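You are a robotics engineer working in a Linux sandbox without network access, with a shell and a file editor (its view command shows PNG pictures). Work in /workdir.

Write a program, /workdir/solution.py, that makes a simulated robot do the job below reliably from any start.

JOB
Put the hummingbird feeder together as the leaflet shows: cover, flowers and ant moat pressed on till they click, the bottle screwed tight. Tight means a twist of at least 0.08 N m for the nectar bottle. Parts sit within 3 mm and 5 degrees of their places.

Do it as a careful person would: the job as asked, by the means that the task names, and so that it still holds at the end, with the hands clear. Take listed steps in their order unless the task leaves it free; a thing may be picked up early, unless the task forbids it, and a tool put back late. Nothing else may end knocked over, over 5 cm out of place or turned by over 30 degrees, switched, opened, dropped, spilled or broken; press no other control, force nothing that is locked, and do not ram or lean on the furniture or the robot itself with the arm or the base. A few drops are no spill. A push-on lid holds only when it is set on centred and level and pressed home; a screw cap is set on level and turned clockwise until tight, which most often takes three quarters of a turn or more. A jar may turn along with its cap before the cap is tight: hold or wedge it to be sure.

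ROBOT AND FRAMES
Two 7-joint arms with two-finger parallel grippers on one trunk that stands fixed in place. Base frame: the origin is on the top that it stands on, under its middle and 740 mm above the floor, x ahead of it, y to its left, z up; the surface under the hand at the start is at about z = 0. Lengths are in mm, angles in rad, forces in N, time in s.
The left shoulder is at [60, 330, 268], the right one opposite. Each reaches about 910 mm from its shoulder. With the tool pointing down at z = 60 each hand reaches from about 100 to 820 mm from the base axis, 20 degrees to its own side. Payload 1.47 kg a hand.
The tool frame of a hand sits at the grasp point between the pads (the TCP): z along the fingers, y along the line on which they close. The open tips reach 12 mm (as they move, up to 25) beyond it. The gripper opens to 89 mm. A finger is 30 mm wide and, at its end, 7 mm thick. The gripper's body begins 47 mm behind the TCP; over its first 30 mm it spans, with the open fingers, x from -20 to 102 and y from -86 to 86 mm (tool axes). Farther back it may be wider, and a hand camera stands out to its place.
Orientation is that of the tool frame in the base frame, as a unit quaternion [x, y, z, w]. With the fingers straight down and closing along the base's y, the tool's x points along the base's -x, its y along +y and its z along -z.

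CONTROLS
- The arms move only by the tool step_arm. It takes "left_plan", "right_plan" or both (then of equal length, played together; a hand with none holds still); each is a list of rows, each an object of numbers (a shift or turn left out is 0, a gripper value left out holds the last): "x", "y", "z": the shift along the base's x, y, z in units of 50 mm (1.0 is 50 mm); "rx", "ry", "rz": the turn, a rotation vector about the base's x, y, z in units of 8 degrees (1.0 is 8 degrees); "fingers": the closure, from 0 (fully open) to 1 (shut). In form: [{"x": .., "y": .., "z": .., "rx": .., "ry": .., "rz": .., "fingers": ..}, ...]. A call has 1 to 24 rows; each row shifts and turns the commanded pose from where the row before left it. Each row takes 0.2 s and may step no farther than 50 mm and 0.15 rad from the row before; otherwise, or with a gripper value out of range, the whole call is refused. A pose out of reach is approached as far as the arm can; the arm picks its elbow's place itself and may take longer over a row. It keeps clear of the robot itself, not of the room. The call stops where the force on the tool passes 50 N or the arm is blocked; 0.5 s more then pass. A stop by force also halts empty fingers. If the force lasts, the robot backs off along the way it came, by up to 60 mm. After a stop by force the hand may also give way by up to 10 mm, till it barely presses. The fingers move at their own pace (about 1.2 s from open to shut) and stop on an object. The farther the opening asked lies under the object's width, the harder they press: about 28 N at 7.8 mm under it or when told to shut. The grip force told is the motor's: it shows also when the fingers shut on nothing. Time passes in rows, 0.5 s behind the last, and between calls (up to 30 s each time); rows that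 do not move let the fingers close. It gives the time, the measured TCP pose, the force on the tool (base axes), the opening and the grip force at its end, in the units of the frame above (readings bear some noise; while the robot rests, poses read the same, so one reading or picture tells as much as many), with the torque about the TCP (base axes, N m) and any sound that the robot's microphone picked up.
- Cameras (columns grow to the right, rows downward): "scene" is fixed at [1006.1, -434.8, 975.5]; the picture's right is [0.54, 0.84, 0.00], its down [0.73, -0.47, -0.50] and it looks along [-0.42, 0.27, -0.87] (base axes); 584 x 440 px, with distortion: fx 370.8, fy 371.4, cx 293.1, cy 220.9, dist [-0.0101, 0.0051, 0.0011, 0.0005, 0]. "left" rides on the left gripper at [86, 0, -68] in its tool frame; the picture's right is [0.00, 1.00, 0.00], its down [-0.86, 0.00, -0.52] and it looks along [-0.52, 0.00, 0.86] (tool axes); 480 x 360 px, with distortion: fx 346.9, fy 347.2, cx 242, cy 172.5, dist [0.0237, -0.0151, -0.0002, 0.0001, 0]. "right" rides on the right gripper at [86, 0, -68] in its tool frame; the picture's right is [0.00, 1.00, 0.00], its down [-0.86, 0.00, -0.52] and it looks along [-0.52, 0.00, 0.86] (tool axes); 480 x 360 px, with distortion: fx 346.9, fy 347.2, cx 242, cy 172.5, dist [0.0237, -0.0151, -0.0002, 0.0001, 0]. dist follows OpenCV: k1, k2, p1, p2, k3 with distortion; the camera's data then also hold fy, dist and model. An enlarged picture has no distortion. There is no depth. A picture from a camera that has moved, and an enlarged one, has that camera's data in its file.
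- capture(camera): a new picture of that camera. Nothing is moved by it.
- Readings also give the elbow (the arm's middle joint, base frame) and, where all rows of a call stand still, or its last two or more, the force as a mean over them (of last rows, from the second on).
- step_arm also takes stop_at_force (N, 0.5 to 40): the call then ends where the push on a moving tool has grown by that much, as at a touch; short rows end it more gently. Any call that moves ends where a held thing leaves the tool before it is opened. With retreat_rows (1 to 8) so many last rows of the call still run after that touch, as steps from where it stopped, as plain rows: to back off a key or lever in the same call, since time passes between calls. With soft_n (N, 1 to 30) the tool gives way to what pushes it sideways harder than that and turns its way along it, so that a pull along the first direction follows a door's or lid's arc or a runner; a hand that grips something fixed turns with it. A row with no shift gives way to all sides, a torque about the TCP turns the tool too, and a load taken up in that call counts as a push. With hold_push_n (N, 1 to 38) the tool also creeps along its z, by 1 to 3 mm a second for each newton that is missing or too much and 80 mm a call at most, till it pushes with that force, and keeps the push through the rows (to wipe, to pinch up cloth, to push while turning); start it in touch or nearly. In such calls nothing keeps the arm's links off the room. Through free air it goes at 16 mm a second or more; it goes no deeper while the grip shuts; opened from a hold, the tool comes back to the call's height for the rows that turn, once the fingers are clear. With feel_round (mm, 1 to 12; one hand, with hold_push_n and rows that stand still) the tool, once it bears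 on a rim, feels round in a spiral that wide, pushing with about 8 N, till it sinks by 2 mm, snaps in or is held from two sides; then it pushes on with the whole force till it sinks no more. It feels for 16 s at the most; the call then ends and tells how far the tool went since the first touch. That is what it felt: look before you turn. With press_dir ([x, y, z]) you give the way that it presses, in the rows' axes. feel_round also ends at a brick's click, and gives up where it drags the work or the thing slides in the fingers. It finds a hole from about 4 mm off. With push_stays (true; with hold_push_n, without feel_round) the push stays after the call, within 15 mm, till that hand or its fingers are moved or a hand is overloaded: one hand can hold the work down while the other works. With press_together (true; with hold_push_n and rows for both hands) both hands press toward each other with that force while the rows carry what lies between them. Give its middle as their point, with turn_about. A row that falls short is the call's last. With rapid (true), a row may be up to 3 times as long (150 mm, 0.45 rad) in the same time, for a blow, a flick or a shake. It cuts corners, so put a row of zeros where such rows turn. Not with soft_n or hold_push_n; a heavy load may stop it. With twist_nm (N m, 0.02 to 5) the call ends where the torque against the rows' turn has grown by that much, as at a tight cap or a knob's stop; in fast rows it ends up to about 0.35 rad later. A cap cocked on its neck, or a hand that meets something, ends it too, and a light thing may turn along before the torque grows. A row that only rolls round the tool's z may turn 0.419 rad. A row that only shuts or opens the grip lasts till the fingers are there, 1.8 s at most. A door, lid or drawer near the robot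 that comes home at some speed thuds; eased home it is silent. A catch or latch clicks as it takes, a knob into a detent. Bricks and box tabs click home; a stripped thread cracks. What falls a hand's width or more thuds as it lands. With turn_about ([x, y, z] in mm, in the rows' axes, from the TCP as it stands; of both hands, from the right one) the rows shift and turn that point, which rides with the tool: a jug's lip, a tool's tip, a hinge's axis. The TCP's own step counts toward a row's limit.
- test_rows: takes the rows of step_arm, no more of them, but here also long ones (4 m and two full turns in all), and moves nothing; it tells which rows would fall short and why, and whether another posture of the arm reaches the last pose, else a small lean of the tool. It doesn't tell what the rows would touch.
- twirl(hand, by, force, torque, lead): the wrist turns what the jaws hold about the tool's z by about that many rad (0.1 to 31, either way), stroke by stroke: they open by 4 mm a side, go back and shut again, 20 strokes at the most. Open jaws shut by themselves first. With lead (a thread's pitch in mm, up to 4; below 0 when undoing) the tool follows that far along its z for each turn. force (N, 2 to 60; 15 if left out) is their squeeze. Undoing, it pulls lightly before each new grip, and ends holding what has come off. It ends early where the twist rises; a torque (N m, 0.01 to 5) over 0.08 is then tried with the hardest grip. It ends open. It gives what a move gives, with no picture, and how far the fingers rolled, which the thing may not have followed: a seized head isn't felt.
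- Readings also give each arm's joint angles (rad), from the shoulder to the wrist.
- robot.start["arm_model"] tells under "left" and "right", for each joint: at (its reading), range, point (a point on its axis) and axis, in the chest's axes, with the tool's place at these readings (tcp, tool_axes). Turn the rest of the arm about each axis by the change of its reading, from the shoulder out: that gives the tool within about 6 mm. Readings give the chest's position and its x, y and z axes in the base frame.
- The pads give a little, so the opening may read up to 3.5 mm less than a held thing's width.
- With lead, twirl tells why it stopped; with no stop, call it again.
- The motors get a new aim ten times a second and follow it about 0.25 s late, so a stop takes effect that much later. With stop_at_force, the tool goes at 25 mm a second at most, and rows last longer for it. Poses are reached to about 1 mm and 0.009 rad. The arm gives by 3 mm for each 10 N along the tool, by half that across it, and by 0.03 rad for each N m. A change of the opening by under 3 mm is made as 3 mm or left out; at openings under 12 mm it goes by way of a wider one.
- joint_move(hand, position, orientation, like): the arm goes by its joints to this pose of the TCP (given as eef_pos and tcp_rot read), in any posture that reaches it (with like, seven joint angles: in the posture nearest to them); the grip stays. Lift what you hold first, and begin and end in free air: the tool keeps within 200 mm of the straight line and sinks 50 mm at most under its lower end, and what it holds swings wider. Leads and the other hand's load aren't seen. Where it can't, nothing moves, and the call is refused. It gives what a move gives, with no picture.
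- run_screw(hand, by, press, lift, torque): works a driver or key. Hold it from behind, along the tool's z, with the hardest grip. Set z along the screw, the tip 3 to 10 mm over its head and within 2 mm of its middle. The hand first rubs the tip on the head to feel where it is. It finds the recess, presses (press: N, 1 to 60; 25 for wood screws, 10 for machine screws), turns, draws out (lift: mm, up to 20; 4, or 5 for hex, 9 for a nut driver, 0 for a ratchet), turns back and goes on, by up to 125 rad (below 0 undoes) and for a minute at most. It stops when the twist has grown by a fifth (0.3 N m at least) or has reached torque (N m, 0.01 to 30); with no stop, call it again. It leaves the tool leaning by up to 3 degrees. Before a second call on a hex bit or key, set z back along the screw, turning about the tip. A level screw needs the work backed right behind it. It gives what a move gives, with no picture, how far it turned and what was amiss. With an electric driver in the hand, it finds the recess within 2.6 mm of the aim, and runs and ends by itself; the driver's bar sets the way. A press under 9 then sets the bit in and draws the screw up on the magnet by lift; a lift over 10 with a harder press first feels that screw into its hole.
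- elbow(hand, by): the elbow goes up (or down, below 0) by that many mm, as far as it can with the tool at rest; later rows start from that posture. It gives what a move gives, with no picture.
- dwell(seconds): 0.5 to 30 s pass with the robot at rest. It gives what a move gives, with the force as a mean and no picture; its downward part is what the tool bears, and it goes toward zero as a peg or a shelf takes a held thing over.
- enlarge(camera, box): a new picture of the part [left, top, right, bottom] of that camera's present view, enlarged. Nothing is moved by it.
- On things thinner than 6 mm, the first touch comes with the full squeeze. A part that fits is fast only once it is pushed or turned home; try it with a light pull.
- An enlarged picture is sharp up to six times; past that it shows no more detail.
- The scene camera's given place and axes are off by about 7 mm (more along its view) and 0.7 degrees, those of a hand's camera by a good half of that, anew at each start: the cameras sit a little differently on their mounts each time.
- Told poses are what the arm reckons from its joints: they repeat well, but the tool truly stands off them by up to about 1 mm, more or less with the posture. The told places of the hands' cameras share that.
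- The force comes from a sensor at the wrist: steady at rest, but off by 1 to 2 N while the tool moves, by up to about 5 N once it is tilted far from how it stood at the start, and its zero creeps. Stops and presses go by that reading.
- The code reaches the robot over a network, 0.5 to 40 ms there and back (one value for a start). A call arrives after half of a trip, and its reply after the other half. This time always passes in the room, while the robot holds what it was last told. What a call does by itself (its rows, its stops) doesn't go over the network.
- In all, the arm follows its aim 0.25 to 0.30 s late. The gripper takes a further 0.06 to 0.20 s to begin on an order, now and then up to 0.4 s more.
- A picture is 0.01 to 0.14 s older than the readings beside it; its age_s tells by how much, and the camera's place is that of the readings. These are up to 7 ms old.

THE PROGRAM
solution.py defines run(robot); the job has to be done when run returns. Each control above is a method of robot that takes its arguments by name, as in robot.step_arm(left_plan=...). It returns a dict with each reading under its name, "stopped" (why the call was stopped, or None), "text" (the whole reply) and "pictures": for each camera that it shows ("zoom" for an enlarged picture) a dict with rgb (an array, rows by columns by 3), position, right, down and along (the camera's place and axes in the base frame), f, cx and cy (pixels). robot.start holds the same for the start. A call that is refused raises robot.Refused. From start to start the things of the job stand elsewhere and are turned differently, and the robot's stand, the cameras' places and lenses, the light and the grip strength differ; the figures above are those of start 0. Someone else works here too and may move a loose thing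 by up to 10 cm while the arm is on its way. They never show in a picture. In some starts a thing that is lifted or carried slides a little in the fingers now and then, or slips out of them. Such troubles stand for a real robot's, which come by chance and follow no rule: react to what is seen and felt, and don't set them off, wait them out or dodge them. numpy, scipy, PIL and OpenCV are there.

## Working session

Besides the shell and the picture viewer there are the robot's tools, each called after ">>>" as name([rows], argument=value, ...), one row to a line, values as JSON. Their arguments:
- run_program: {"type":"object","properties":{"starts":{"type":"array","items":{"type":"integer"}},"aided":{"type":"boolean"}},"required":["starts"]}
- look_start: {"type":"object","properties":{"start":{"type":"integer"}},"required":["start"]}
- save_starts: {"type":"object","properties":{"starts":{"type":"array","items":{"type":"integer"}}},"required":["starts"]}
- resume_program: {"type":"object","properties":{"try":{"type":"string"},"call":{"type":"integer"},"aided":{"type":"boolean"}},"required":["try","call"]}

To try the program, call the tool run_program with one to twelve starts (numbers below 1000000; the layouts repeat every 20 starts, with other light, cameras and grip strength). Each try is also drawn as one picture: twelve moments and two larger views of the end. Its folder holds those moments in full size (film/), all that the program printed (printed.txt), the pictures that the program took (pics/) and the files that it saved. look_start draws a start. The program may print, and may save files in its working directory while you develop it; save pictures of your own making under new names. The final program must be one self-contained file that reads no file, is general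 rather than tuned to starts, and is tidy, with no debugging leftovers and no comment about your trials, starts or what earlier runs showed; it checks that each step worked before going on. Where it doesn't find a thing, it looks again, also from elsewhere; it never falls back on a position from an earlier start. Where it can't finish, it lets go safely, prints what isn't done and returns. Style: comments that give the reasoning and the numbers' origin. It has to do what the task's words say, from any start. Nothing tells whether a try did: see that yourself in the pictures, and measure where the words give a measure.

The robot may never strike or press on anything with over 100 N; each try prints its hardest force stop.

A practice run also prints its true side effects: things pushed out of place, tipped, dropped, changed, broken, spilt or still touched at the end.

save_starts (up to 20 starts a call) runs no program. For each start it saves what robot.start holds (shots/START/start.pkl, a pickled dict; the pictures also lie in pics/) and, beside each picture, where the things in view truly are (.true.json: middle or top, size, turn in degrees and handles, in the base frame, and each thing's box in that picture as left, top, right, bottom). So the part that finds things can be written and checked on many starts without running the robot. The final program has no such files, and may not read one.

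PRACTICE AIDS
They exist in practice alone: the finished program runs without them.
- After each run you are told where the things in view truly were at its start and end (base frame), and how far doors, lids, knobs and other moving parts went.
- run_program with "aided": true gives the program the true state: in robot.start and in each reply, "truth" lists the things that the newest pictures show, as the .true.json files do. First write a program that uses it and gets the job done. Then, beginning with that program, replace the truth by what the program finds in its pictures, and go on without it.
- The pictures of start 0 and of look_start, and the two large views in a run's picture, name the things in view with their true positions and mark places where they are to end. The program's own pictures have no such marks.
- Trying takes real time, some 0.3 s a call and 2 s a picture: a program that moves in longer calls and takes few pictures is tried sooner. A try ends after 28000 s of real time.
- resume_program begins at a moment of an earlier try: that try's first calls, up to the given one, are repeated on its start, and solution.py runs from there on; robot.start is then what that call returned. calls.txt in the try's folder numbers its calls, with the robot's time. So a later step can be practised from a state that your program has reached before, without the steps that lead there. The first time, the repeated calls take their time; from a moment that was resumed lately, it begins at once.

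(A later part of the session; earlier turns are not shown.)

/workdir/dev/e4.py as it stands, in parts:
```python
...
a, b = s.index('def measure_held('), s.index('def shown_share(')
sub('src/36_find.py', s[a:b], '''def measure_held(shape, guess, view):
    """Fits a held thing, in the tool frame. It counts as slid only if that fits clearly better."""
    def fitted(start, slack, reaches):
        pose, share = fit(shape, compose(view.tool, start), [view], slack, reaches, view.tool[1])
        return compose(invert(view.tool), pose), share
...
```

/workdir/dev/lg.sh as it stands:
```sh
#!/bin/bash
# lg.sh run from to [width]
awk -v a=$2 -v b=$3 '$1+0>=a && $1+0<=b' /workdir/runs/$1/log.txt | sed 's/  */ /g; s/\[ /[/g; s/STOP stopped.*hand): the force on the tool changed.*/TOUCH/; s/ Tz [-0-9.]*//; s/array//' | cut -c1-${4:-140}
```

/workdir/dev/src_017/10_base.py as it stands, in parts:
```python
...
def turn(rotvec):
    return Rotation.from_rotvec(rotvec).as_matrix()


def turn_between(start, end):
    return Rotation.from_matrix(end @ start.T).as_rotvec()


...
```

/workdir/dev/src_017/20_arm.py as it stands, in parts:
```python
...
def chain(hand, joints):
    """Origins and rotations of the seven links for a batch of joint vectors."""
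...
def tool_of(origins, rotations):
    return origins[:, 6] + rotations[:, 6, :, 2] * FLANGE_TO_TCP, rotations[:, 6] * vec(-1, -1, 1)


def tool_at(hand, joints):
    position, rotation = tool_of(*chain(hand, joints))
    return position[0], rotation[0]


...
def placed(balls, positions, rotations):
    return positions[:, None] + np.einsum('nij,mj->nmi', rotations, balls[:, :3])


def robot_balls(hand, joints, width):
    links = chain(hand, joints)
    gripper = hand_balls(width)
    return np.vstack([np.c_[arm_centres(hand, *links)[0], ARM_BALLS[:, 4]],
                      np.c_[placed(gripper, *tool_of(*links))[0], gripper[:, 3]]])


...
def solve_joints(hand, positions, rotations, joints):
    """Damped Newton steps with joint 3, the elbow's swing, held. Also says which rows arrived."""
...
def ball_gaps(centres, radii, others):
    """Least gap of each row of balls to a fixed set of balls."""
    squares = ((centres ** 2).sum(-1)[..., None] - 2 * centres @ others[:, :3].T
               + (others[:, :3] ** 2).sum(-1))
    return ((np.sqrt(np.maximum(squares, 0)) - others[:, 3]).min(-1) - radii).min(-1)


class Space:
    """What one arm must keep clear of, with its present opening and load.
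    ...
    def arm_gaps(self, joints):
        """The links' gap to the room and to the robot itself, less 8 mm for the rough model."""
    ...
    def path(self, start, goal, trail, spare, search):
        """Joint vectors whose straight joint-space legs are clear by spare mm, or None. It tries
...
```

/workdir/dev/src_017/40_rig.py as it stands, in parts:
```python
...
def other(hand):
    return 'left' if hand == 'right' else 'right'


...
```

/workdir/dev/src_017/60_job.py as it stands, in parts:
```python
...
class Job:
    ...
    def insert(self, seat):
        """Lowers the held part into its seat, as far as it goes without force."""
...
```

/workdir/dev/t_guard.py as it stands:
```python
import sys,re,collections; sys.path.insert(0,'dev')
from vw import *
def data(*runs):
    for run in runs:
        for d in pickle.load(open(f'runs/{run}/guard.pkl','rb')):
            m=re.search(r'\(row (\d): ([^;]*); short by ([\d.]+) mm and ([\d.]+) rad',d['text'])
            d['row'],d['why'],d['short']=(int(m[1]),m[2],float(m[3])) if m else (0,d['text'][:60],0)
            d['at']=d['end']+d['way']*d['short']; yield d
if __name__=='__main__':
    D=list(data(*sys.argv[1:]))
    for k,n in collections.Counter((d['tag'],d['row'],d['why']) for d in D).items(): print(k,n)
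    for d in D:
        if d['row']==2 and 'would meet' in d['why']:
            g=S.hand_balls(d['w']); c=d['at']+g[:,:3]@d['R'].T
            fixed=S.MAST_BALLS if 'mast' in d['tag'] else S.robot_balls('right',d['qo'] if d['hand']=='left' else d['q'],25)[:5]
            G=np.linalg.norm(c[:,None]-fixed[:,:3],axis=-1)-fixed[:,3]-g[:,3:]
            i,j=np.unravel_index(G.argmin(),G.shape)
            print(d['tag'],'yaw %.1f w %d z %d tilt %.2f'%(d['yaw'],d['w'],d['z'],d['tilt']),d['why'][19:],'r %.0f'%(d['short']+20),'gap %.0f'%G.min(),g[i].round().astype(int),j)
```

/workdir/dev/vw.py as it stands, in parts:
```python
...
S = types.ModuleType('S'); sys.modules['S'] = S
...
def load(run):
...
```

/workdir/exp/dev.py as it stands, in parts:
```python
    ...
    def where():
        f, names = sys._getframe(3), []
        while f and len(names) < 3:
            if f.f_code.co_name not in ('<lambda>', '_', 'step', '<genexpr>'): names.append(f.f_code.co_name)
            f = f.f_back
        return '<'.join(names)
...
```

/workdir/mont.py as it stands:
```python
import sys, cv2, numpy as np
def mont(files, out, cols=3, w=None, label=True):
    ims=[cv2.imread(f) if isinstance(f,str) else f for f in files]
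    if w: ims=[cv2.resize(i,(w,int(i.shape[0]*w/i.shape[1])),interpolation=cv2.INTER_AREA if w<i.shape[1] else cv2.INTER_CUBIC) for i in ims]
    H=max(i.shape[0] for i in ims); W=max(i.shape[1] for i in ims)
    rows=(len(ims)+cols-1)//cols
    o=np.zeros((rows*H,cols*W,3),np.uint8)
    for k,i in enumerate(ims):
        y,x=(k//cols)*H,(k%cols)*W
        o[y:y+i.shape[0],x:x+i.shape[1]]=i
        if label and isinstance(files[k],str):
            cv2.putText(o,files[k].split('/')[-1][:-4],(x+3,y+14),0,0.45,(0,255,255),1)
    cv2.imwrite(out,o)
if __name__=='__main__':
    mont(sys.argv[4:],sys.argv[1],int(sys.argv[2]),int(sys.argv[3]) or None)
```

```bash
cd /workdir && dev/lg.sh 017_start15 436 460 150 | grep -v park; grep -h "HEARD\|heard" runs/017_start15/log.txt | wc -l; dev/lg.sh 017_start15 92 120 150 | grep -v park;  python3 mont.py v/a.png 3 480 runs/017_start13/ov/061_* runs/017_start19/ov/05[47]_*
```

```text
436.2 #350 fingers<release<click_in l [239.5 26.9 183.7] tilt 0 F [0.2 0. -0.1] w 69.7 q7 0.15 
437.2 #351 line<release<click_in l [239.9 26.6 241.7] tilt 1 F [0.1 -0.1 -0.3] w 69.7 q7 0.16 
438.6 #352 fingers<come_above<tamp l [240. 26.5 241.8] tilt 1 F [0.2 0.3 -0.4] w 43.5 q7 0.16 
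439.6 #353 leg<reach<come_above l [240.1 28.3 249.1] tilt 0 F [0.2 0.3 -0.1] w 43.5 q7 0.02 
439.6 SEE track cover v89 [240.9 26.5 45.2] tilt 0.0 low 30.2 share 0.93 err [0.9 -1.5 0.2] tilt 0 
440.5 #355 line<come_above<tamp l [240.4 25.7 239.1] tilt 0 F [0.1 -0.1 -0.1] w 43.5 q7 0.01 
442.5 #356 feel<tamp<click_in l [241.4 26.5 213.2] tilt 0 F [0.6 0. 0.6] w 43.5 q7 0.02 TOUCH
443.5 #357 push<press<tamp l [242. 26. 213.] tilt 0 F [-1. 3. 13.7] w 44.8 q7 0.03 12 
445.2 #358 push<press<tamp l [242.6 24.6 213. ] tilt 0 F [-0.6 3.5 18.7] w 42.4 q7 0.02 19 
446.2 #359 push<press<tamp l [242.4 23.8 212.8] tilt 0 F [-1.7 5.1 24.3] w 42.1 q7 0.02 26 
447.2 #360 push<press<tamp l [243.2 23.6 212.5] tilt 0 F [-2.9 5.8 31. ] w 42.9 q7 0.02 32 
449.0 #361 push<press<tamp l [244. 22. 212.1] tilt 1 F [-2.6 5.2 34.9] w 40.0 q7 0.02 38 heard: snap, pop
450.6 #362 push<press<tamp l [242.7 23.7 212.5] tilt 1 F [2.5 -1.7 10.8] w 40.5 q7 0.02 1.5 
451.5 #363 line<tamp<click_in l [239.5 29.5 237.5] tilt 0 F [0.2 -0.1 -0.2] w 44.0 q7 0.02 STOP stopped in row 2 (left hand): the held thing left the 
451.5 PRINT the ant moat: the left arm was stopped: stopped in row 2 (left hand): the held thing left the tool; the commanded pose is now the measured
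454.9 #364 feel<recover<persist l [239.9 28.9 307.2] tilt 0 F [0.5 0.1 -0.4] w 44.0 q7 0.02 
459.0 PRINT The feeder is assembled.
459.0 END cpu 36 MB 268
6
 92.3 #85 feel<pick<bring r [234. -439.8 42.5] tilt 23 F [0.5 0. -0.2] w 49.7 q7 -0.15 
 93.5 #86 fingers<pick<bring r [233.9 -439.8 42.4] tilt 23 F [0.5 -0.1 -0.2] w 37.5 q7 -0.15 
 94.7 #87 line<lift<pick r [233.6 -439. 97.6] tilt 23 F [0.4 0.1 -0.9] w 37.5 q7 -0.18 
 94.7 HAND cover v34 d [0.6 -0. 0.1] [0.1 0.2 -0.2] share 0.99 err [-1. -0.2 -0.3] tilt 0 
 96.9 #89 leg<reach<carry r [320. -91.4 112.1] tilt 22 F [0.2 2.8 -0.8] w 0.0 q7 0.33 STOP stopped (right hand): the held thing left the tool; the com
 96.9 PRINT the cover: the right arm was stopped: stopped (right hand): the held thing left the tool; the commanded pose is now the measured one
 98.5 #90 fingers<release<recover r [323.9 -97.2 112.2] tilt 22 F [0.2 0.1 -0.3] w 49.1 q7 0.33 
 99.5 #91 line<release<recover r [339.9 -85.5 163.2] tilt 22 F [0.3 0.3 -0.3] w 49.1 q7 0.33 
101.3 #92 leg<reach<aim r [347.5 -108.3 152.2] tilt 2 F [0.1 0. 0. ] w 49.1 q7 1.20 
101.3 SEE identify cover v35 [332.2 -140.3 15. ] tilt 0.0 low 0.0 share 0.25 err [-15.8 10.7 0. ] tilt 0 LOW
103.8 #94 leg<reach<aim r [416.9 -148.6 277.1] tilt 1 F [-0.2 0. 0. ] w 49.1 q7 1.01 
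103.8 SPOT cover [352.7 -150.1 15. ] v36
106.6 #96 leg<reach<aim r [336.4 -177.6 149.8] tilt 1 F [0.3 0.2 0. ] w 49.1 q7 2.60 
106.6 SEE identify cover v37 [346.6 -151.7 14.9] tilt 0.0 low -0.2 share 0.92 err [-1.4 -0.7 -0.1] tilt 0 
106.6 PLAN cover ('right', 'grip 0', ([233.1, 30.5, 30. ]), 0.0, True) cpu 0.1
107.9 #98 fingers<pick<bring r [336.6 -177.5 149.9] tilt 1 F [0.3 0.1 0. ] w 49.1 q7 2.60 
109.2 #99 leg<reach<pick r [346.3 -150.7 93.6] tilt 0 F [0.4 0.7 0.3] w 49.1 q7 2.18 
109.2 SEE confirm cover v38 [346.9 -151.8 14.7] tilt 0.0 low -0.3 share 0.96 err [-1.1 -0.8 -0.3] tilt 0 
110.1 #101 line<pick<bring r [347.1 -153. 83.5] tilt 0 F [0. 0.1 -0.1] w 49.1 q7 2.17 
112.5 #102 feel<pick<bring r [346.6 -151.4 39.1] tilt 0 F [0.1 0. 0. ] w 49.1 q7 2.18 
113.9 #103 fingers<pick<bring r [346.7 -151.7 39.1] tilt 0 F [-0.6 -0.6 3.4] w 38.9 q7 2.18 
115.0 #104 line<lift<pick r [347.1 -151.1 94.1] tilt 0 F [0.2 0.1 -0.5] w 38.9 q7 2.19 
115.0 HAND cover v39 d [-0.3 -0.1 0.3] [0.1 0.1 -0.2] share 0.99 err [-1.6 0.1 -1. ] tilt 0 
117.0 #106 leg<reach<carry r [231.4 31.6 103.1] tilt 0 F [0.1 0. -0.1] w 0.0 q7 2.30 STOP stopped (right hand): the held thing left the tool; the comm
117.0 PRINT the cover: the right arm was stopped: stopped (right hand): the held thing left the tool; the commanded pose is now the measured one
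118.6 #107 fingers<release<recover r [231.4 31.7 102.9] tilt 0 F [0.1 -0.1 -0.1] w 50.0 q7 2.30 
119.5 #108 line<release<recover r [231.6 30.3 158.2] tilt 0 F [0. 0.1 0. ] w 50.0 q7 2.29 
```

View /workdir/v/a.png

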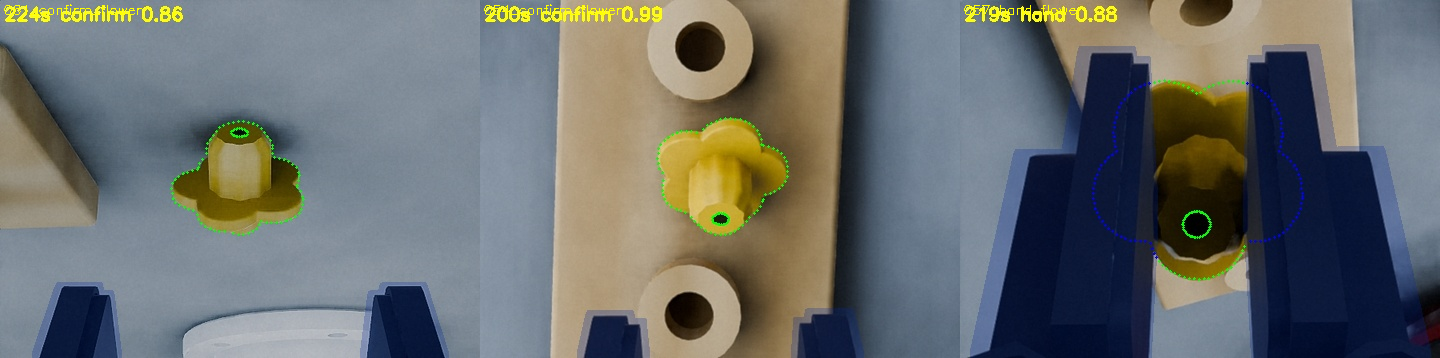

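```bash
cd /workdir && grep -oh "heard: [a-z, ]*" runs/01[67]_*/log.txt | sort | uniq -c; grep "pop" runs/01[67]_*/log.txt | sed 's/  */ /g' | cut -c1-170; python3 - <<'E'
import sys; sys.path.insert(0,'dev')
from t_guard import *
D=[d for d in data('019_start0','018_start1','018_start2') if d['row']==2 and 'would meet' in d['why']]
res=collections.defaultdict(list)
for d in D:
    h=d['hand']; q=d['q'][None]; a=S.tool_at(h,d['q']); b=(d['end']+250*d['way'],d['R']); ok=True
    for s in np.linspace(0,1,8)[1:]:
        q,ok=S.solve_joints(h,(a[0]+s*(b[0]-a[0]))[None],(S.turn(s*S.turn_between(a[1],b[1]))@a[1])[None],q)
    for s in np.linspace(0,1,5)[1:]:
        q,ok=S.solve_joints(h,(b[0]+s*(d['at']-b[0]))[None],d['R'][None],q)
    if not ok[0]: continue
    fixed=np.vstack([S.MAST_BALLS,S.robot_balls(S.other(h),d['qo'],89)])
    G=np.array([(60,330,84,130.),(60,-330,84,130.)])
    sp=S.Space(h,d['w'],G,fixed,np.array([[0,0,3000.]])); T=S.tool_of(*S.chain(h,q))
    c=S.placed(sp.gripper,*T); c=c+0; 
    beside=np.hypot(c[0,:,None,0]-G[:,0],c[0,:,None,1]-G[:,1])-84; above=c[0,:,None,2]-130
    col=(np.where((beside>0)&(above>0),np.hypot(beside,above),np.maximum(beside,above))-sp.gripper[:,3:]).min()
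    tool=S.ball_gaps(c,sp.gripper[:,3],fixed)[0]; sp2=S.Space(h,d['w'],G*(1,1,0,0),fixed,np.array([[0,0,3000.]])); arm=sp2.arm_gaps(q)[0]+8
    res[d['tag'],d['why'][19:]].append((round(col),round(tool),round(arm),d['tilt'],d['z']))
for k,v in res.items():
    v=np.array(v); print(k,len(v),'col min..max',np.percentile(v[:,0],(0,25,50,75,100)))
    f=v[v[:,0]>0]; print('   not stopped by column:',len(f),'min(tool,arm) gap',np.percentile(f[:,1:3].min(1),(0,10,25,50,75,90,100)) if len(f) else '')
    if k[0]!='mast': print(f[np.argsort(-f[:,1:3].min(1))][:10].tolist())
E
```

```text
      2 heard: pop
     99 heard: snap
      2 heard: snap, pop
      1 heard: thud
runs/016_start5/log.txt:452.9 #413 leg<reach<survey r [368.3 -66.3 167.9] tilt 16 F [-0.3 0.2 1.6] Tz -0.02 w 50.5 q7 -1.18 STOP stopped (right hand): the held thing left
runs/017_start14/log.txt:284.2 #236 leg<reach<pick l [406.8 274.1 137.5] tilt 9 F [ 1.1 -0.5 2.8] Tz 0.01 w 78.4 q7 0.65 STOP stopped (left hand): the force on the tool p
runs/017_start15/log.txt:449.0 #361 push<press<tamp l [244. 22. 212.1] tilt 1 F [-2.6 5.2 34.9] Tz -0.02 w 40.0 q7 0.02 38 heard: snap, pop
runs/017_start17/log.txt:372.9 #303 push<press<tamp l [368. 165.7 209.9] tilt 1 F [-7. 5.1 34.4] Tz -0.02 w 49.9 q7 0.02 38 heard: snap, pop
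('own', "the robot's body") 116 col min..max [-16.    -5.25  -0.5    1.    29.  ]
   not stopped by column: 37 min(tool,arm) gap [ 7. 21. 25. 27. 36. 37. 38.]
[[4.0, 191.0, 38.0, 0.5, 90.0], [1.0, 220.0, 37.0, 0.5, 90.0], [2.0, 206.0, 37.0, 0.75, 90.0], [3.0, 190.0, 37.0, 0.75, 90.0], [2.0, 206.0, 37.0, 0.5, 90.0], [1.0, 202.0, 37.0, 0.5, 90.0], [2.0, 213.0, 36.0, 1.3, 40.0], [2.0, 221.0, 36.0, 0.75, 90.0], [2.0, 206.0, 36.0, 1.0, 90.0], [2.0, 201.0, 36.0, 0.75, 90.0]]
('other', 'the other arm') 62 col min..max [-19.     4.    18.    33.75  64.  ]
   not stopped by column: 48 min(tool,arm) gap [-6. -6. -5. -3.  3.  9. 13.]
[[3.0, 18.0, 13.0, 0.5, 90.0], [40.0, 16.0, 11.0, 0.0, 90.0], [25.0, 16.0, 11.0, 0.0, 90.0], [13.0, 16.0, 11.0, 0.5, 90.0], [54.0, 9.0, 67.0, 0.5, 90.0], [54.0, 9.0, 67.0, 0.5, 90.0], [15.0, 8.0, 12.0, 0.25, 90.0], [35.0, 7.0, 84.0, 0.75, 90.0], [29.0, 8.0, 7.0, 0.25, 90.0], [48.0, 7.0, 84.0, 0.75, 90.0]]
('other', "the robot's body") 90 col min..max [-21. -11.  -6.  -4.   1.]
   not stopped by column: 3 min(tool,arm) gap [20.  20.8 22.  24.  24.  24.  24. ]
[[1.0, 24.0, 74.0, 1.0, 40.0], [1.0, 24.0, 76.0, 1.0, 40.0], [1.0, 23.0, 20.0, 0.5, 40.0]]
('mast', "the robot's body") 60 col min..max [140.   164.25 177.   182.25 189.  ]
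   not stopped by column: 60 min(tool,arm) gap [-43.   -33.   -27.   -21.     2.75  10.    12.  ]
```

```bash
cd /workdir && python3 - <<'E'
import cv2,numpy as np
ims=[cv2.imread(f'runs/017_start{s}/film.png')[600:,:640] for s in (15,17)]
cv2.imwrite('v/a.png',cv2.resize(np.hstack(ims),None,fx=1.4,fy=1.4,interpolation=cv2.INTER_CUBIC))
E
for s in 016_start2 016_start4 016_start6 016_start7 017_start8 017_start10 017_start11 017_start13 017_start15 017_start17 017_start18 017_start19; do echo "== $s"; awk '/PLAN moat/{f=1} f' runs/$s/log.txt | grep -E "feel<lower|push<|feel<tamp|tamp<click" | sed 's/  */ /g; s/\[ /[/g; s/STOP.*//; s/ Tz [-0-9.]*//; s/ q7 [-0-9.]*//; s/#[0-9]* //' | awk '{$1="";print}' | sed 's/ [lr] \[[-0-9.]* [-0-9.]* / z/; s/\] tilt/ t/; s/<click_in//; s/<press//; s/<insert//' | cut -c1-70 | paste -sd'|' | cut -c1-900; done
```

```text
== 016_start2

== 016_start4

== 016_start6
 push z192.8 t 0 F [-3.7 0.3 15.4] w 55.2 12| push z192.6 t 0 F [-4.3 1.9 18.9] w 55.2 19| push z190.5 t 0 F [-4.9 1.3 21.5] w 54.8 26| push z184.9 t 0 F [-4.3 0.8 21. ] w 54.4 32| push z185.2 t 0 F [0.8 -1. 3.3] w 54.4 1.5| feel<tamp z213.4 t 0 F [0.3 -0.2 0.6] w 44.4| push<tamp z213.2 t 0 F [-2.6 0. 15.6] w 40.4 12| push<tamp z212.4 t 0 F [-1.6 1. 18.5] w 42.0 19| push<tamp z210.8 t 0 F [-5.8 1.3 24.9] w 44.4 26 heard: snap| push<tamp z212.  t 0 F [0.4 0. 0.1] w 44.0 1.5| line<tamp z248.  t 0 F [0.4 -0.1 -0.8] w 44.0
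== 016_start7

== 017_start8
 feel<lower z196.2 t 23 F [-0.6 0.1 3.1] w 54.4| push z196.  t 23 F [-1.7 1.6 10.1] w 54.4 12| push z195.9 t 23 F [-3.8 3.5 17.1] w 54.4 19| push z194.6 t 23 F [-4. 3.8 22.8] w 54.4 26 heard: snap| push z194.6 t 23 F [0. -0.6 4.9] w 54.4 1.5
== 017_start10
 feel<lower z193.  t 0 F [-0.3 0.3 1.1] w 54.8| push z192.8 t 0 F [-3.7 1.6 11.1] w 54.8 12| push z192.6 t 0 F [-5. 2.1 17.9] w 54.8 19| push z190.9 t 1 F [-5.5 2.4 21.9] w 54.8 26 heard: snap| push z190.5 t 1 F [0.9 0.1 2.9] w 54.4 1.5
== 017_start11
 feel<lower z203.7 t 0 F [-0.1 -0.1 -0.1] w 54.3| feel<lower z203.8 t 0 F [0.1 0.2 0.3] w 54.3| feel<lower z193.7 t 1 F [0. -0.2 0.7] w 54.3| push z193.1 t 1 F [-1.3 -1.8 9.8] w 54.3 12| push z192.9 t 1 F [-2. -2.7 15.9] w 54.3 19| push z192.5 t 1 F [-3.9 -5.2 23.1] w 54.3 26| push z185.5 t 1 F [-1. -1.7 20.1] w 53.6 32| push z185.7 t 1 F [1.3 1.7 5.5] w 53.6 1.5| feel<tamp z212.5 t 0 F [0. -0.2 0.7] w 43.9| push<tamp z212.1 t 0 F [-1.2 -0.3 9.3] w 44.5 12| push<tamp z212.5 t 1 F [-1.8 -3.2 17.4] w 41.2 19| push<tamp z212.2 t 1 F [-2.4 -3.4 23.2] w 41.6 26| push<tamp z211.8 t 1 F [-3.9 -5.4 29.9] w 42.8 32| push<tamp z208.  t 1 F [-5.4 -7.9 33.4] w 53.2 38 heard: snap| push<tamp z211.7 t 0 F [0.1 0.3 0.1] w 43.9 1.5| line<tamp z247.  t 1 F [-0.1 0.1 0.1] w 43.9
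== 017_start13
 feel<lower z202.3 t 0 F [0.2 0.1 -0.1] w 55.6| feel<lower z193.8 t 1 F [0.2 -0.6 1. ] w 55.6| push z193.5 t 2 F [-0.5 -2.4 9.5] w 55.6 12| push z193.1 t 2 F [-1.5 -4. 16.3] w 55.6 19| push z192.3 t 2 F [-1.6 -5.9 22.5] w 55.6 26| push z184.9 t 2 F [-0.6 -3. 19.9] w 55.6 32 heard: snap| push z185.3 t 2 F [1.7 1.5 4.6] w 55.6 1.5
== 017_start15
 feel<lower z193.  t 0 F [0. 0. 0.5] w 55.1| push z192.7 t 0 F [-1.3 4.3 14.9] w 55.1 12| push z192.5 t 1 F [-1.7 4.9 18.4] w 55.1 19| push z190.7 t 1 F [-2.6 4.7 21.8] w 55.1 26| push z185.6 t 1 F [-1.5 3.4 22.4] w 54.8 32| push z186.3 t 1 F [1. -0.2 3.2] w 54.8 1.5| feel<tamp z213.2 t 0 F [0.6 0. 0.6] w 43.5| push<tamp z213. t 0 F [-1. 3. 13.7] w 44.8 12| push<tamp z213.  t 0 F [-0.6 3.5 18.7] w 42.4 19| push<tamp z212.8 t 0 F [-1.7 5.1 24.3] w 42.1 26| push<tamp z212.5 t 0 F [-2.9 5.8 31. ] w 42.9 32| push<tamp z212.1 t 1 F [-2.6 5.2 34.9] w 40.0 38 heard: snap, pop| push<tamp z212.5 t 1 F [2.5 -1.7 10.8] w 40.5 1.5| line<tamp z237.5 t 0 F [0.2 -0.1 -0.2] w 44.0
== 017_start17
 feel<lower z192.3 t 0 F [-0.1 -0.3 1.2] w 55.0| push z191.9 t 0 F [-3.1 1.5 11.8] w 55.0 12| push z191.8 t 1 F [-4.2 2.2 18.9] w 55.0 19| push z191.8 t 1 F [-5.1 2.3 23.3] w 55.0 26| push z187.7 t 1 F [-3.3 1.3 24.3] w 55.0 32| push z178.6 t 1 F [-2.1 0.5 22.4] w 54.7 38| push z179.1 t 1 F [0.6 -0.9 3.9] w 54.7 1.5| feel<tamp z213.5 t 0 F [-0.6 -0.3 0.9] w 43.5| push<tamp z213.1 t 0 F [-1.8 1.4 11. ] w 44.2 12| push<tamp z213.2 t 0 F [-3.7 2.8 18.2] w 41.9 19| push<tamp z213.2 t 1 F [-5.2 4.6 27.5] w 42.2 26| push<tamp z212.9 t 1 F [-5.9 4.1 30.7] w 42.2 32| push<tamp z209.9 t 1 F [-7. 5.1 34.4] w 49.9 38 heard: snap, pop| push<tamp z212.3 t 0 F [-0.1 0. 0.3] w 44.2 1.5| line<tamp z248.8 t 0 F [-0.1 -0.2 0. ] w 44.2
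== 017_start18
 feel<lower z191.8 t 0 F [-0.2 -0.5 0.6] w 55.6| push z191.7 t 0 F [-2.5 -0.8 9.2] w 55.6 12| push z191.5 t 0 F [-5.2 -2.5 17.9] w 55.6 19| push z191.3 t 1 F [-5.8 -3.1 23.3] w 55.6 26| push z186.9 t 1 F [-3.8 -2.2 22.9] w 55.6 32| push z178.9 t 1 F [-3.1 -0.7 24.2] w 55.2 38 heard: snap| push z179.1 t 1 F [1.2 0.5 6.2] w 55.2 1.5
== 017_start19
 feel<lower z192.8 t 0 F [-0.3 0.7 1.1] w 55.5| push z192.6 t 0 F [-1.9 2.3 11.9] w 55.5 12| push z192.5 t 0 F [-3.9 3.2 19.4] w 55.5 19| push z191.6 t 1 F [-4. 4.2 23.1] w 55.5 26 heard: snap| push z191.2 t 0 F [0.8 0.9 2.7] w 55.5 1.5
```

View /workdir/v/a.png

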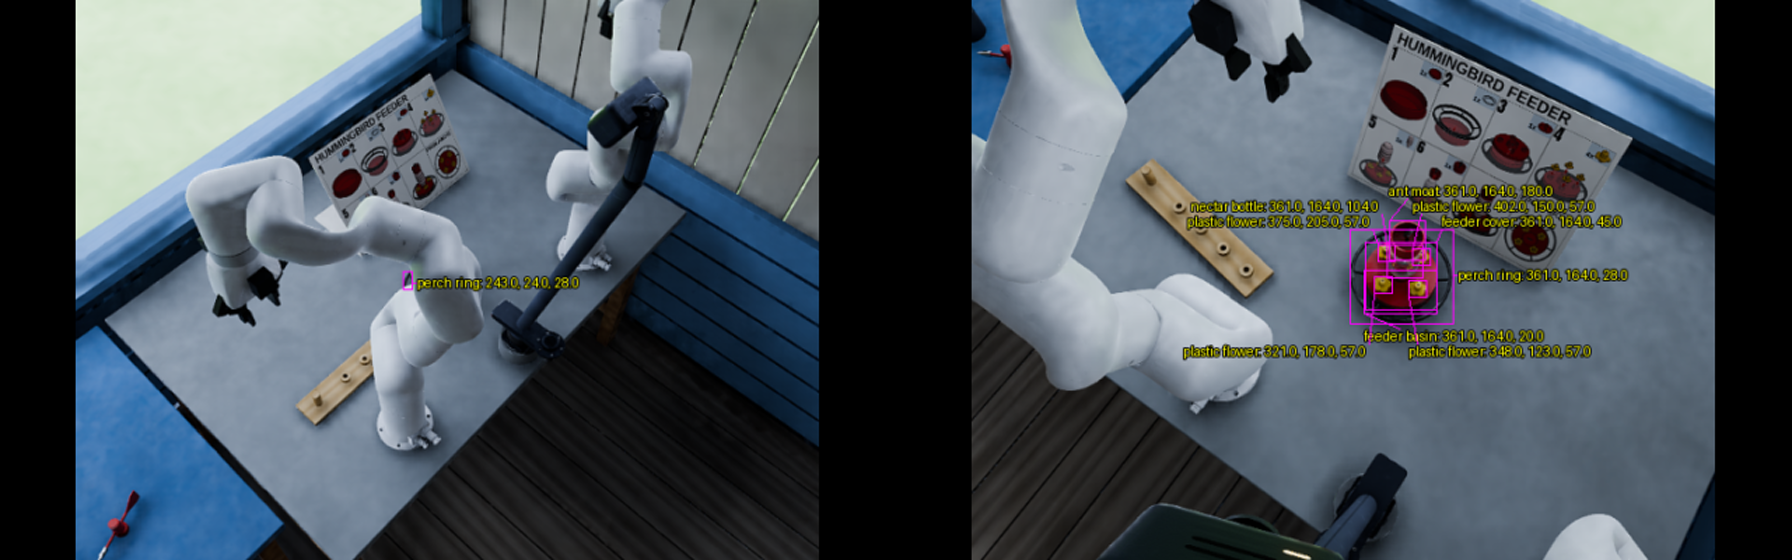

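```bash
cd /workdir
cat dev/fake.py dev/fall.sh; python3 - <<'E'
import pickle,numpy as np
L=pickle.load(open('/workdir/dev/layouts.pkl','rb')); print(type(L), L[0] if isinstance(L,(list,dict)) else '')
E
```

```text
# dry run on a kinematic stand-in with oracle vision: python3 fake.py 0,1,2 [seed] [-v]
import os; os.environ['OMP_NUM_THREADS']='1'; os.environ['OPENBLAS_NUM_THREADS']='1'
from data import *
import time, json, traceback
LAY=pickle.load(open('/workdir/dev/layouts.pkl','rb')); V='-v' in sys.argv
class Dummy:
    def __init__(s): s.tool=None
    def shows(s,p): return np.ones(len(p))
    def pixels_per_mm(s,p): return 1
class Fake:
    class Refused(Exception): pass
    def __init__(s,i,seed):
        s.start=pickle.load(open(f'/workdir/shots/{i}/start.pkl','rb')); rng=s.rng=np.random.default_rng(seed*100+i)
        s.q={h:np.array(s.start[h+'_joint angles']) for h in HANDS}; s.w={h:89. for h in HANDS}; s.t=0; s.n=0; s.pics=0; s.things=[]; s.ev=[]; s.turned=0; s.carried=None
        for name,c,size,yaw,tilt in LAY[i]:
            c=np.array(c,float)
            if 'leaflet' in name:
                if i==3:
                    f='/workdir/dev/tall3.pkl'
                    if not os.path.exists(f):
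                        D=load('006_start3')[3]; C=corrections(D); W=[mk(v,C[v['camera']]) for v in D['views'] if v['tag'][:4]=='pair' and v['camera']!='scene']
                        pickle.dump(REAL_TALL(list(zip(W[::2],W[1::2]))),open(f,'wb'))
                    s.tall=pickle.load(open(f,'rb')); continue
                a=heading(yaw); b=np.cross(Z,a); b=b*np.sign(b@(c-np.r_[LAY[i][0][1]])); c[2]=0
                co=np.array([c-215*a-100*b,c+215*a-100*b,c+215*a+75*b+270*Z,c-215*a+75*b+270*Z]); s.tall=co,leaflet_columns(co); continue
            k=[k for k in KINDS if k in name or k[:6] in name][0]; K=KINDS[k]
            if k=='bottle': R=leaning(np.pi/2,[yaw+np.pi*(seed%2)])[0]
            elif tilt: R=leaning(np.radians(tilt),[rng.uniform(0,6.3)])[0]
            else: R=turn(yaw*Z)
            s.things.append([K,K.shape.standing(R,c,12 if k=='flower' and c[2]>20 else 0),None])
        while sum(t[0].name=='flower' for t in s.things)<4:
            c=np.array([t[1][0] for t in s.things if t[0].name=='flower'][0])+np.r_[rng.uniform(-120,120,2),0]; c[2]=0
            if ball_gaps(c[None,None],0,np.vstack([t[0].shape.columns(t[1])[:,[0,1,3,2]]*(1,1,0,1) for t in s.things]+[[(0,0,0,60),(60,330,0,70),(60,-330,0,70)]]))[0]>17:
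                s.things.append([KINDS['flower'],FLOWER.standing(leaning(rng.choice([0,.72,2.16]),[rng.uniform(0,6.3)])[0],c),None])
        if not any(t[0].name=='moat' for t in s.things): s.things.append([KINDS['moat'],(vec(250,0,0),np.eye(3)),None]); s.ev.append('(moat made up)')
    def true(s,part):
        for t in s.things:
            if t[2] is part: return t
        for t in s.things:
            if t[2] is None and t[0] is part.kind: t[2]=part; return t
    def rep(s,**kw):
        r=dict(dict(stopped=None,text='',time_s=round(s.t,1)),**kw); s.n+=1
        for h in HANDS:
            p,R=tool_at(h,s.q[h]); r.update({h+'_eef_pos':p,h+'_tcp_rot':Rotation.from_matrix(R).as_quat(),h+'_joint angles':s.q[h],h+'_gripper_width':s.w[h],h+'_wrist_torque':[0,0,.2*(s.turned>13 and s.w[h]<60)]})
        return r
    def dwell(s,seconds): s.t+=seconds; return s.rep(left_force=[0,0,0],right_force=[0,0,0])
    def joint_move(s,hand,position,orientation,like): s.t+=1+abs(s.q[hand]-like).max(); s.q[hand]=np.array(like); return s.rep()
    def step_arm(s,**kw):
        job=s.job; heard=None; stopped=None
        if 'stop_at_force' in kw and sys._getframe(4).f_code.co_name=='tamp':
            k=[k for k in kw if 'plan' in k][0]; kw[k]=kw[k]+[{'z':.1}]
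        for h in HANDS:
            for row in kw.get(h+'_plan',[]):
                if 'fingers' in row:
                    w=89*(1-row['fingers']); p,R=tool_at(h,s.q[h])
                    if w<1:
                        t=min(s.things,key=lambda t:min([length(compose(t[1],g)[0]-p) for G in t[0].grips for g in G.poses]+[999]))
                        d,G=min([(length(compose(t[1],g)[0]-p),G.width) for G in t[0].grips for g in G.poses])
                        if job.table.bottle in job.table.mounted and job.table.bottle not in job.home: w=54
                        elif d<2: w=G; s.carried=(t,compose(invert((p,R)),t[1]))
                    elif s.carried:
                        t,rel=s.carried; s.carried=None; pose=compose((p,R),rel)
                        if t[2] not in job.table.mounted:
                            tl=tilt_of(pose)
                            if t[0].name=='flower' and tl>.1: pose=FLOWER.standing(leaning(.72 if tl<1.5 else 2.16,[azimuth(-pose[1][:,2])])[0],FLOWER.middle(pose))
                            else: pose=t[0].shape.standing(pose[1],t[0].shape.middle(pose))
                        t[1]=pose
                    s.t+=abs(s.w[h]-w)/74+.2; s.w[h]=w; continue
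                g=lambda *k:np.array([row.get(x,0) for x in k],float)
                p,R=tool_at(h,s.q[h]); p=p+50*g('x','y','z'); R=turn(np.radians(8*g('rx','ry','rz')))@R
                q,ok=solve_joints(h,p[None],R[None],s.q[h][None])
                if not ok[0] and (abs(tool_at(h,q[0])[0]-p).max()>1 or abs(q[0]-s.q[h]).max()>1): s.ev.append('SHORT')
                else: s.q[h]=q[0]
                s.t+=max(.2,length(g('x','y','z'))*2*('stop_at_force' in kw))
                if 'hold_push_n' in kw and 'rz' in row:
                    s.turned-=np.radians(8*row['rz'])
                    if s.turned>13 and 'twist_nm' in kw: stopped='twist'; break
        if kw.get('hold_push_n',0)>(25 if not s.carried or s.carried[0][0].name!='moat' else 99): heard='snap'
        s.t+=.5; return s.rep(heard=heard,stopped=stopped)
REAL_TALL=S.tall_things
def patch(f):
    def pic(*a): f.pics+=1; return Dummy()
    S.Rig.capture=S.Rig.close_up=pic; S.Rig.calibrate=lambda *a:None
    S.tall_things=lambda pairs:f.tall
    def spot(self,views,parts,bounds=None):
        for p in parts:
            t=f.true(p)
            if t: c=p.shape.middle(t[1]); self.guess(p,c+np.r_[f.rng.normal(0,4,2),0],t[1][1] if p.name in('board','bottle') else np.eye(3)); self.standing_room.append(c[:2])
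    S.Table.spot=spot
    S.Table.refine_board=lambda self,*a:self.note(self.board,f.true(self.board)[1],1)
    def see(self,part,hand): f.pics+=1; self.note(part,f.true(part)[1],1); return True
    S.Table.identify=S.Table.confirm=see
    S.Table.track=lambda self,*a:bool(pic())
    S.Job.look_in_hand=lambda self:pic() and 1.
    def plan(self,part,targets):
        t0=time.process_time(); r=PLAN(self,part,targets); dt=time.process_time()-t0
        if r: g=r[1]; f.ev.append(f"{part.name[:3]}{'>' if r[2].seat is not None else '~'}{r[0][0]}{np.degrees(angle_between(-g.poses[0][1][:,2],Z)):.0f}"+(f'/{r[2].tilt}'+'R'*(g.cost>=4) if r[2].seat is None else '')+(f'[{dt:.0f}s]' if dt>3 else ''))
        else: f.ev.append(f'{part.name[:3]}X'+(f'[{dt:.0f}s]' if dt>3 else ''))
        return r
    S.Job.plan=plan; S.print=lambda *a:f.ev.append('"'+' '.join(map(str,a))+'"')
PLAN=S.Job.plan
if __name__=='__main__':
  for i in (range(20) if sys.argv[1]=='all' else map(int,sys.argv[1].split(','))):
    f=Fake(i,int(sys.argv[2])); patch(f); t0=time.process_time(); f.job=S.Job(f)
    try: f.job.run()
    except Exception: traceback.print_exc()
    ev=[e for k,e in enumerate(f.ev) if e not in f.ev[:k] or 'flo' in e[:3] and 'X' not in e]
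    print(i,f't={f.t:.0f} calls={f.n} pics={f.pics} cpu={time.process_time()-t0:.0f} site={f.job.table.frame[0][:2].round()}',*ev,flush=True)
#!/bin/bash
# fall.sh seed: the fake on all layouts
cd /workdir/dev; python3 -c "import data"; (timeout 570 python3 fake.py 0,1,2,3,4,5,6,7,8,9 $1 > /tmp/a.txt 2>&1 &) ; sleep 2; timeout 560 python3 fake.py 10,11,12,13,14,15,16,17,18,19 $1 > /tmp/b.txt 2>&1; while pgrep -f "fake.py 0,1" >/dev/null; do sleep 1; done; cat /tmp/a.txt /tmp/b.txt | sed 's/"The feeder is assembled."/OK/; s/calls=[0-9]* pics=[0-9]* //' | cut -c1-330
<class 'dict'> [('der basin', array([ 432, -124,   20]), [132, 132, 40], np.float64(-2.705260340591211), 0), ('erch ring', array([ 656, -168,   10]), [183, 183, 19], np.float64(-1.4486232791552935), 0), ('der cover', array([ 872, -249,   15]), [129, 129, 30], np.float64(-1.0297442586766545), 0), ('ic flower', array([ -26, -193,   13]), [29, 28, 25], np.float64(2.652900463031381), 0), ('ic flower', array([145, -29,  13]), [29, 28, 25], np.float64(-2.600540585471551), 0), ('ic flower', array([255, -51,  11]), [29, 28, 25], np.float64(-0.19198621771937624), 124), ('ar bottle', array([  43, -188,   29]), [54, 54, 120], np.float64(-2.3387411976724017), 78), ('ant moat', array([253,   2,  28]), [56, 56, 55], np.float64(-1.4486232791552935), 0), ('r leaflet', array([459, 313, 133]), [420, 193, 265], np.float64(-0.06981317007977318), 0), ('ing board', array([ 153, -109,   28]), [345, 70, 55], np.float64(0.0), 0)]
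```

```bash
cd /workdir; ls; wc -l src/*.py; cat build.sh
```

```text
__pycache__
build.sh
dev
exp
mont.py
pics
runs
shots
solution.py
src
start0
tv.py
v
    89 src/10_base.py
   296 src/20_arm.py
   132 src/30_view.py
   114 src/32_shapes.py
   104 src/33_kinds.py
   125 src/34_fit.py
   244 src/36_find.py
   238 src/40_rig.py
   314 src/50_table.py
   483 src/60_job.py
  2139 total
#!/bin/bash
# build.sh [extra.py ...]: solution.py = src/*.py + extras
cd /workdir && cat src/*.py "$@" > solution.py && python3 -m py_compile solution.py
```

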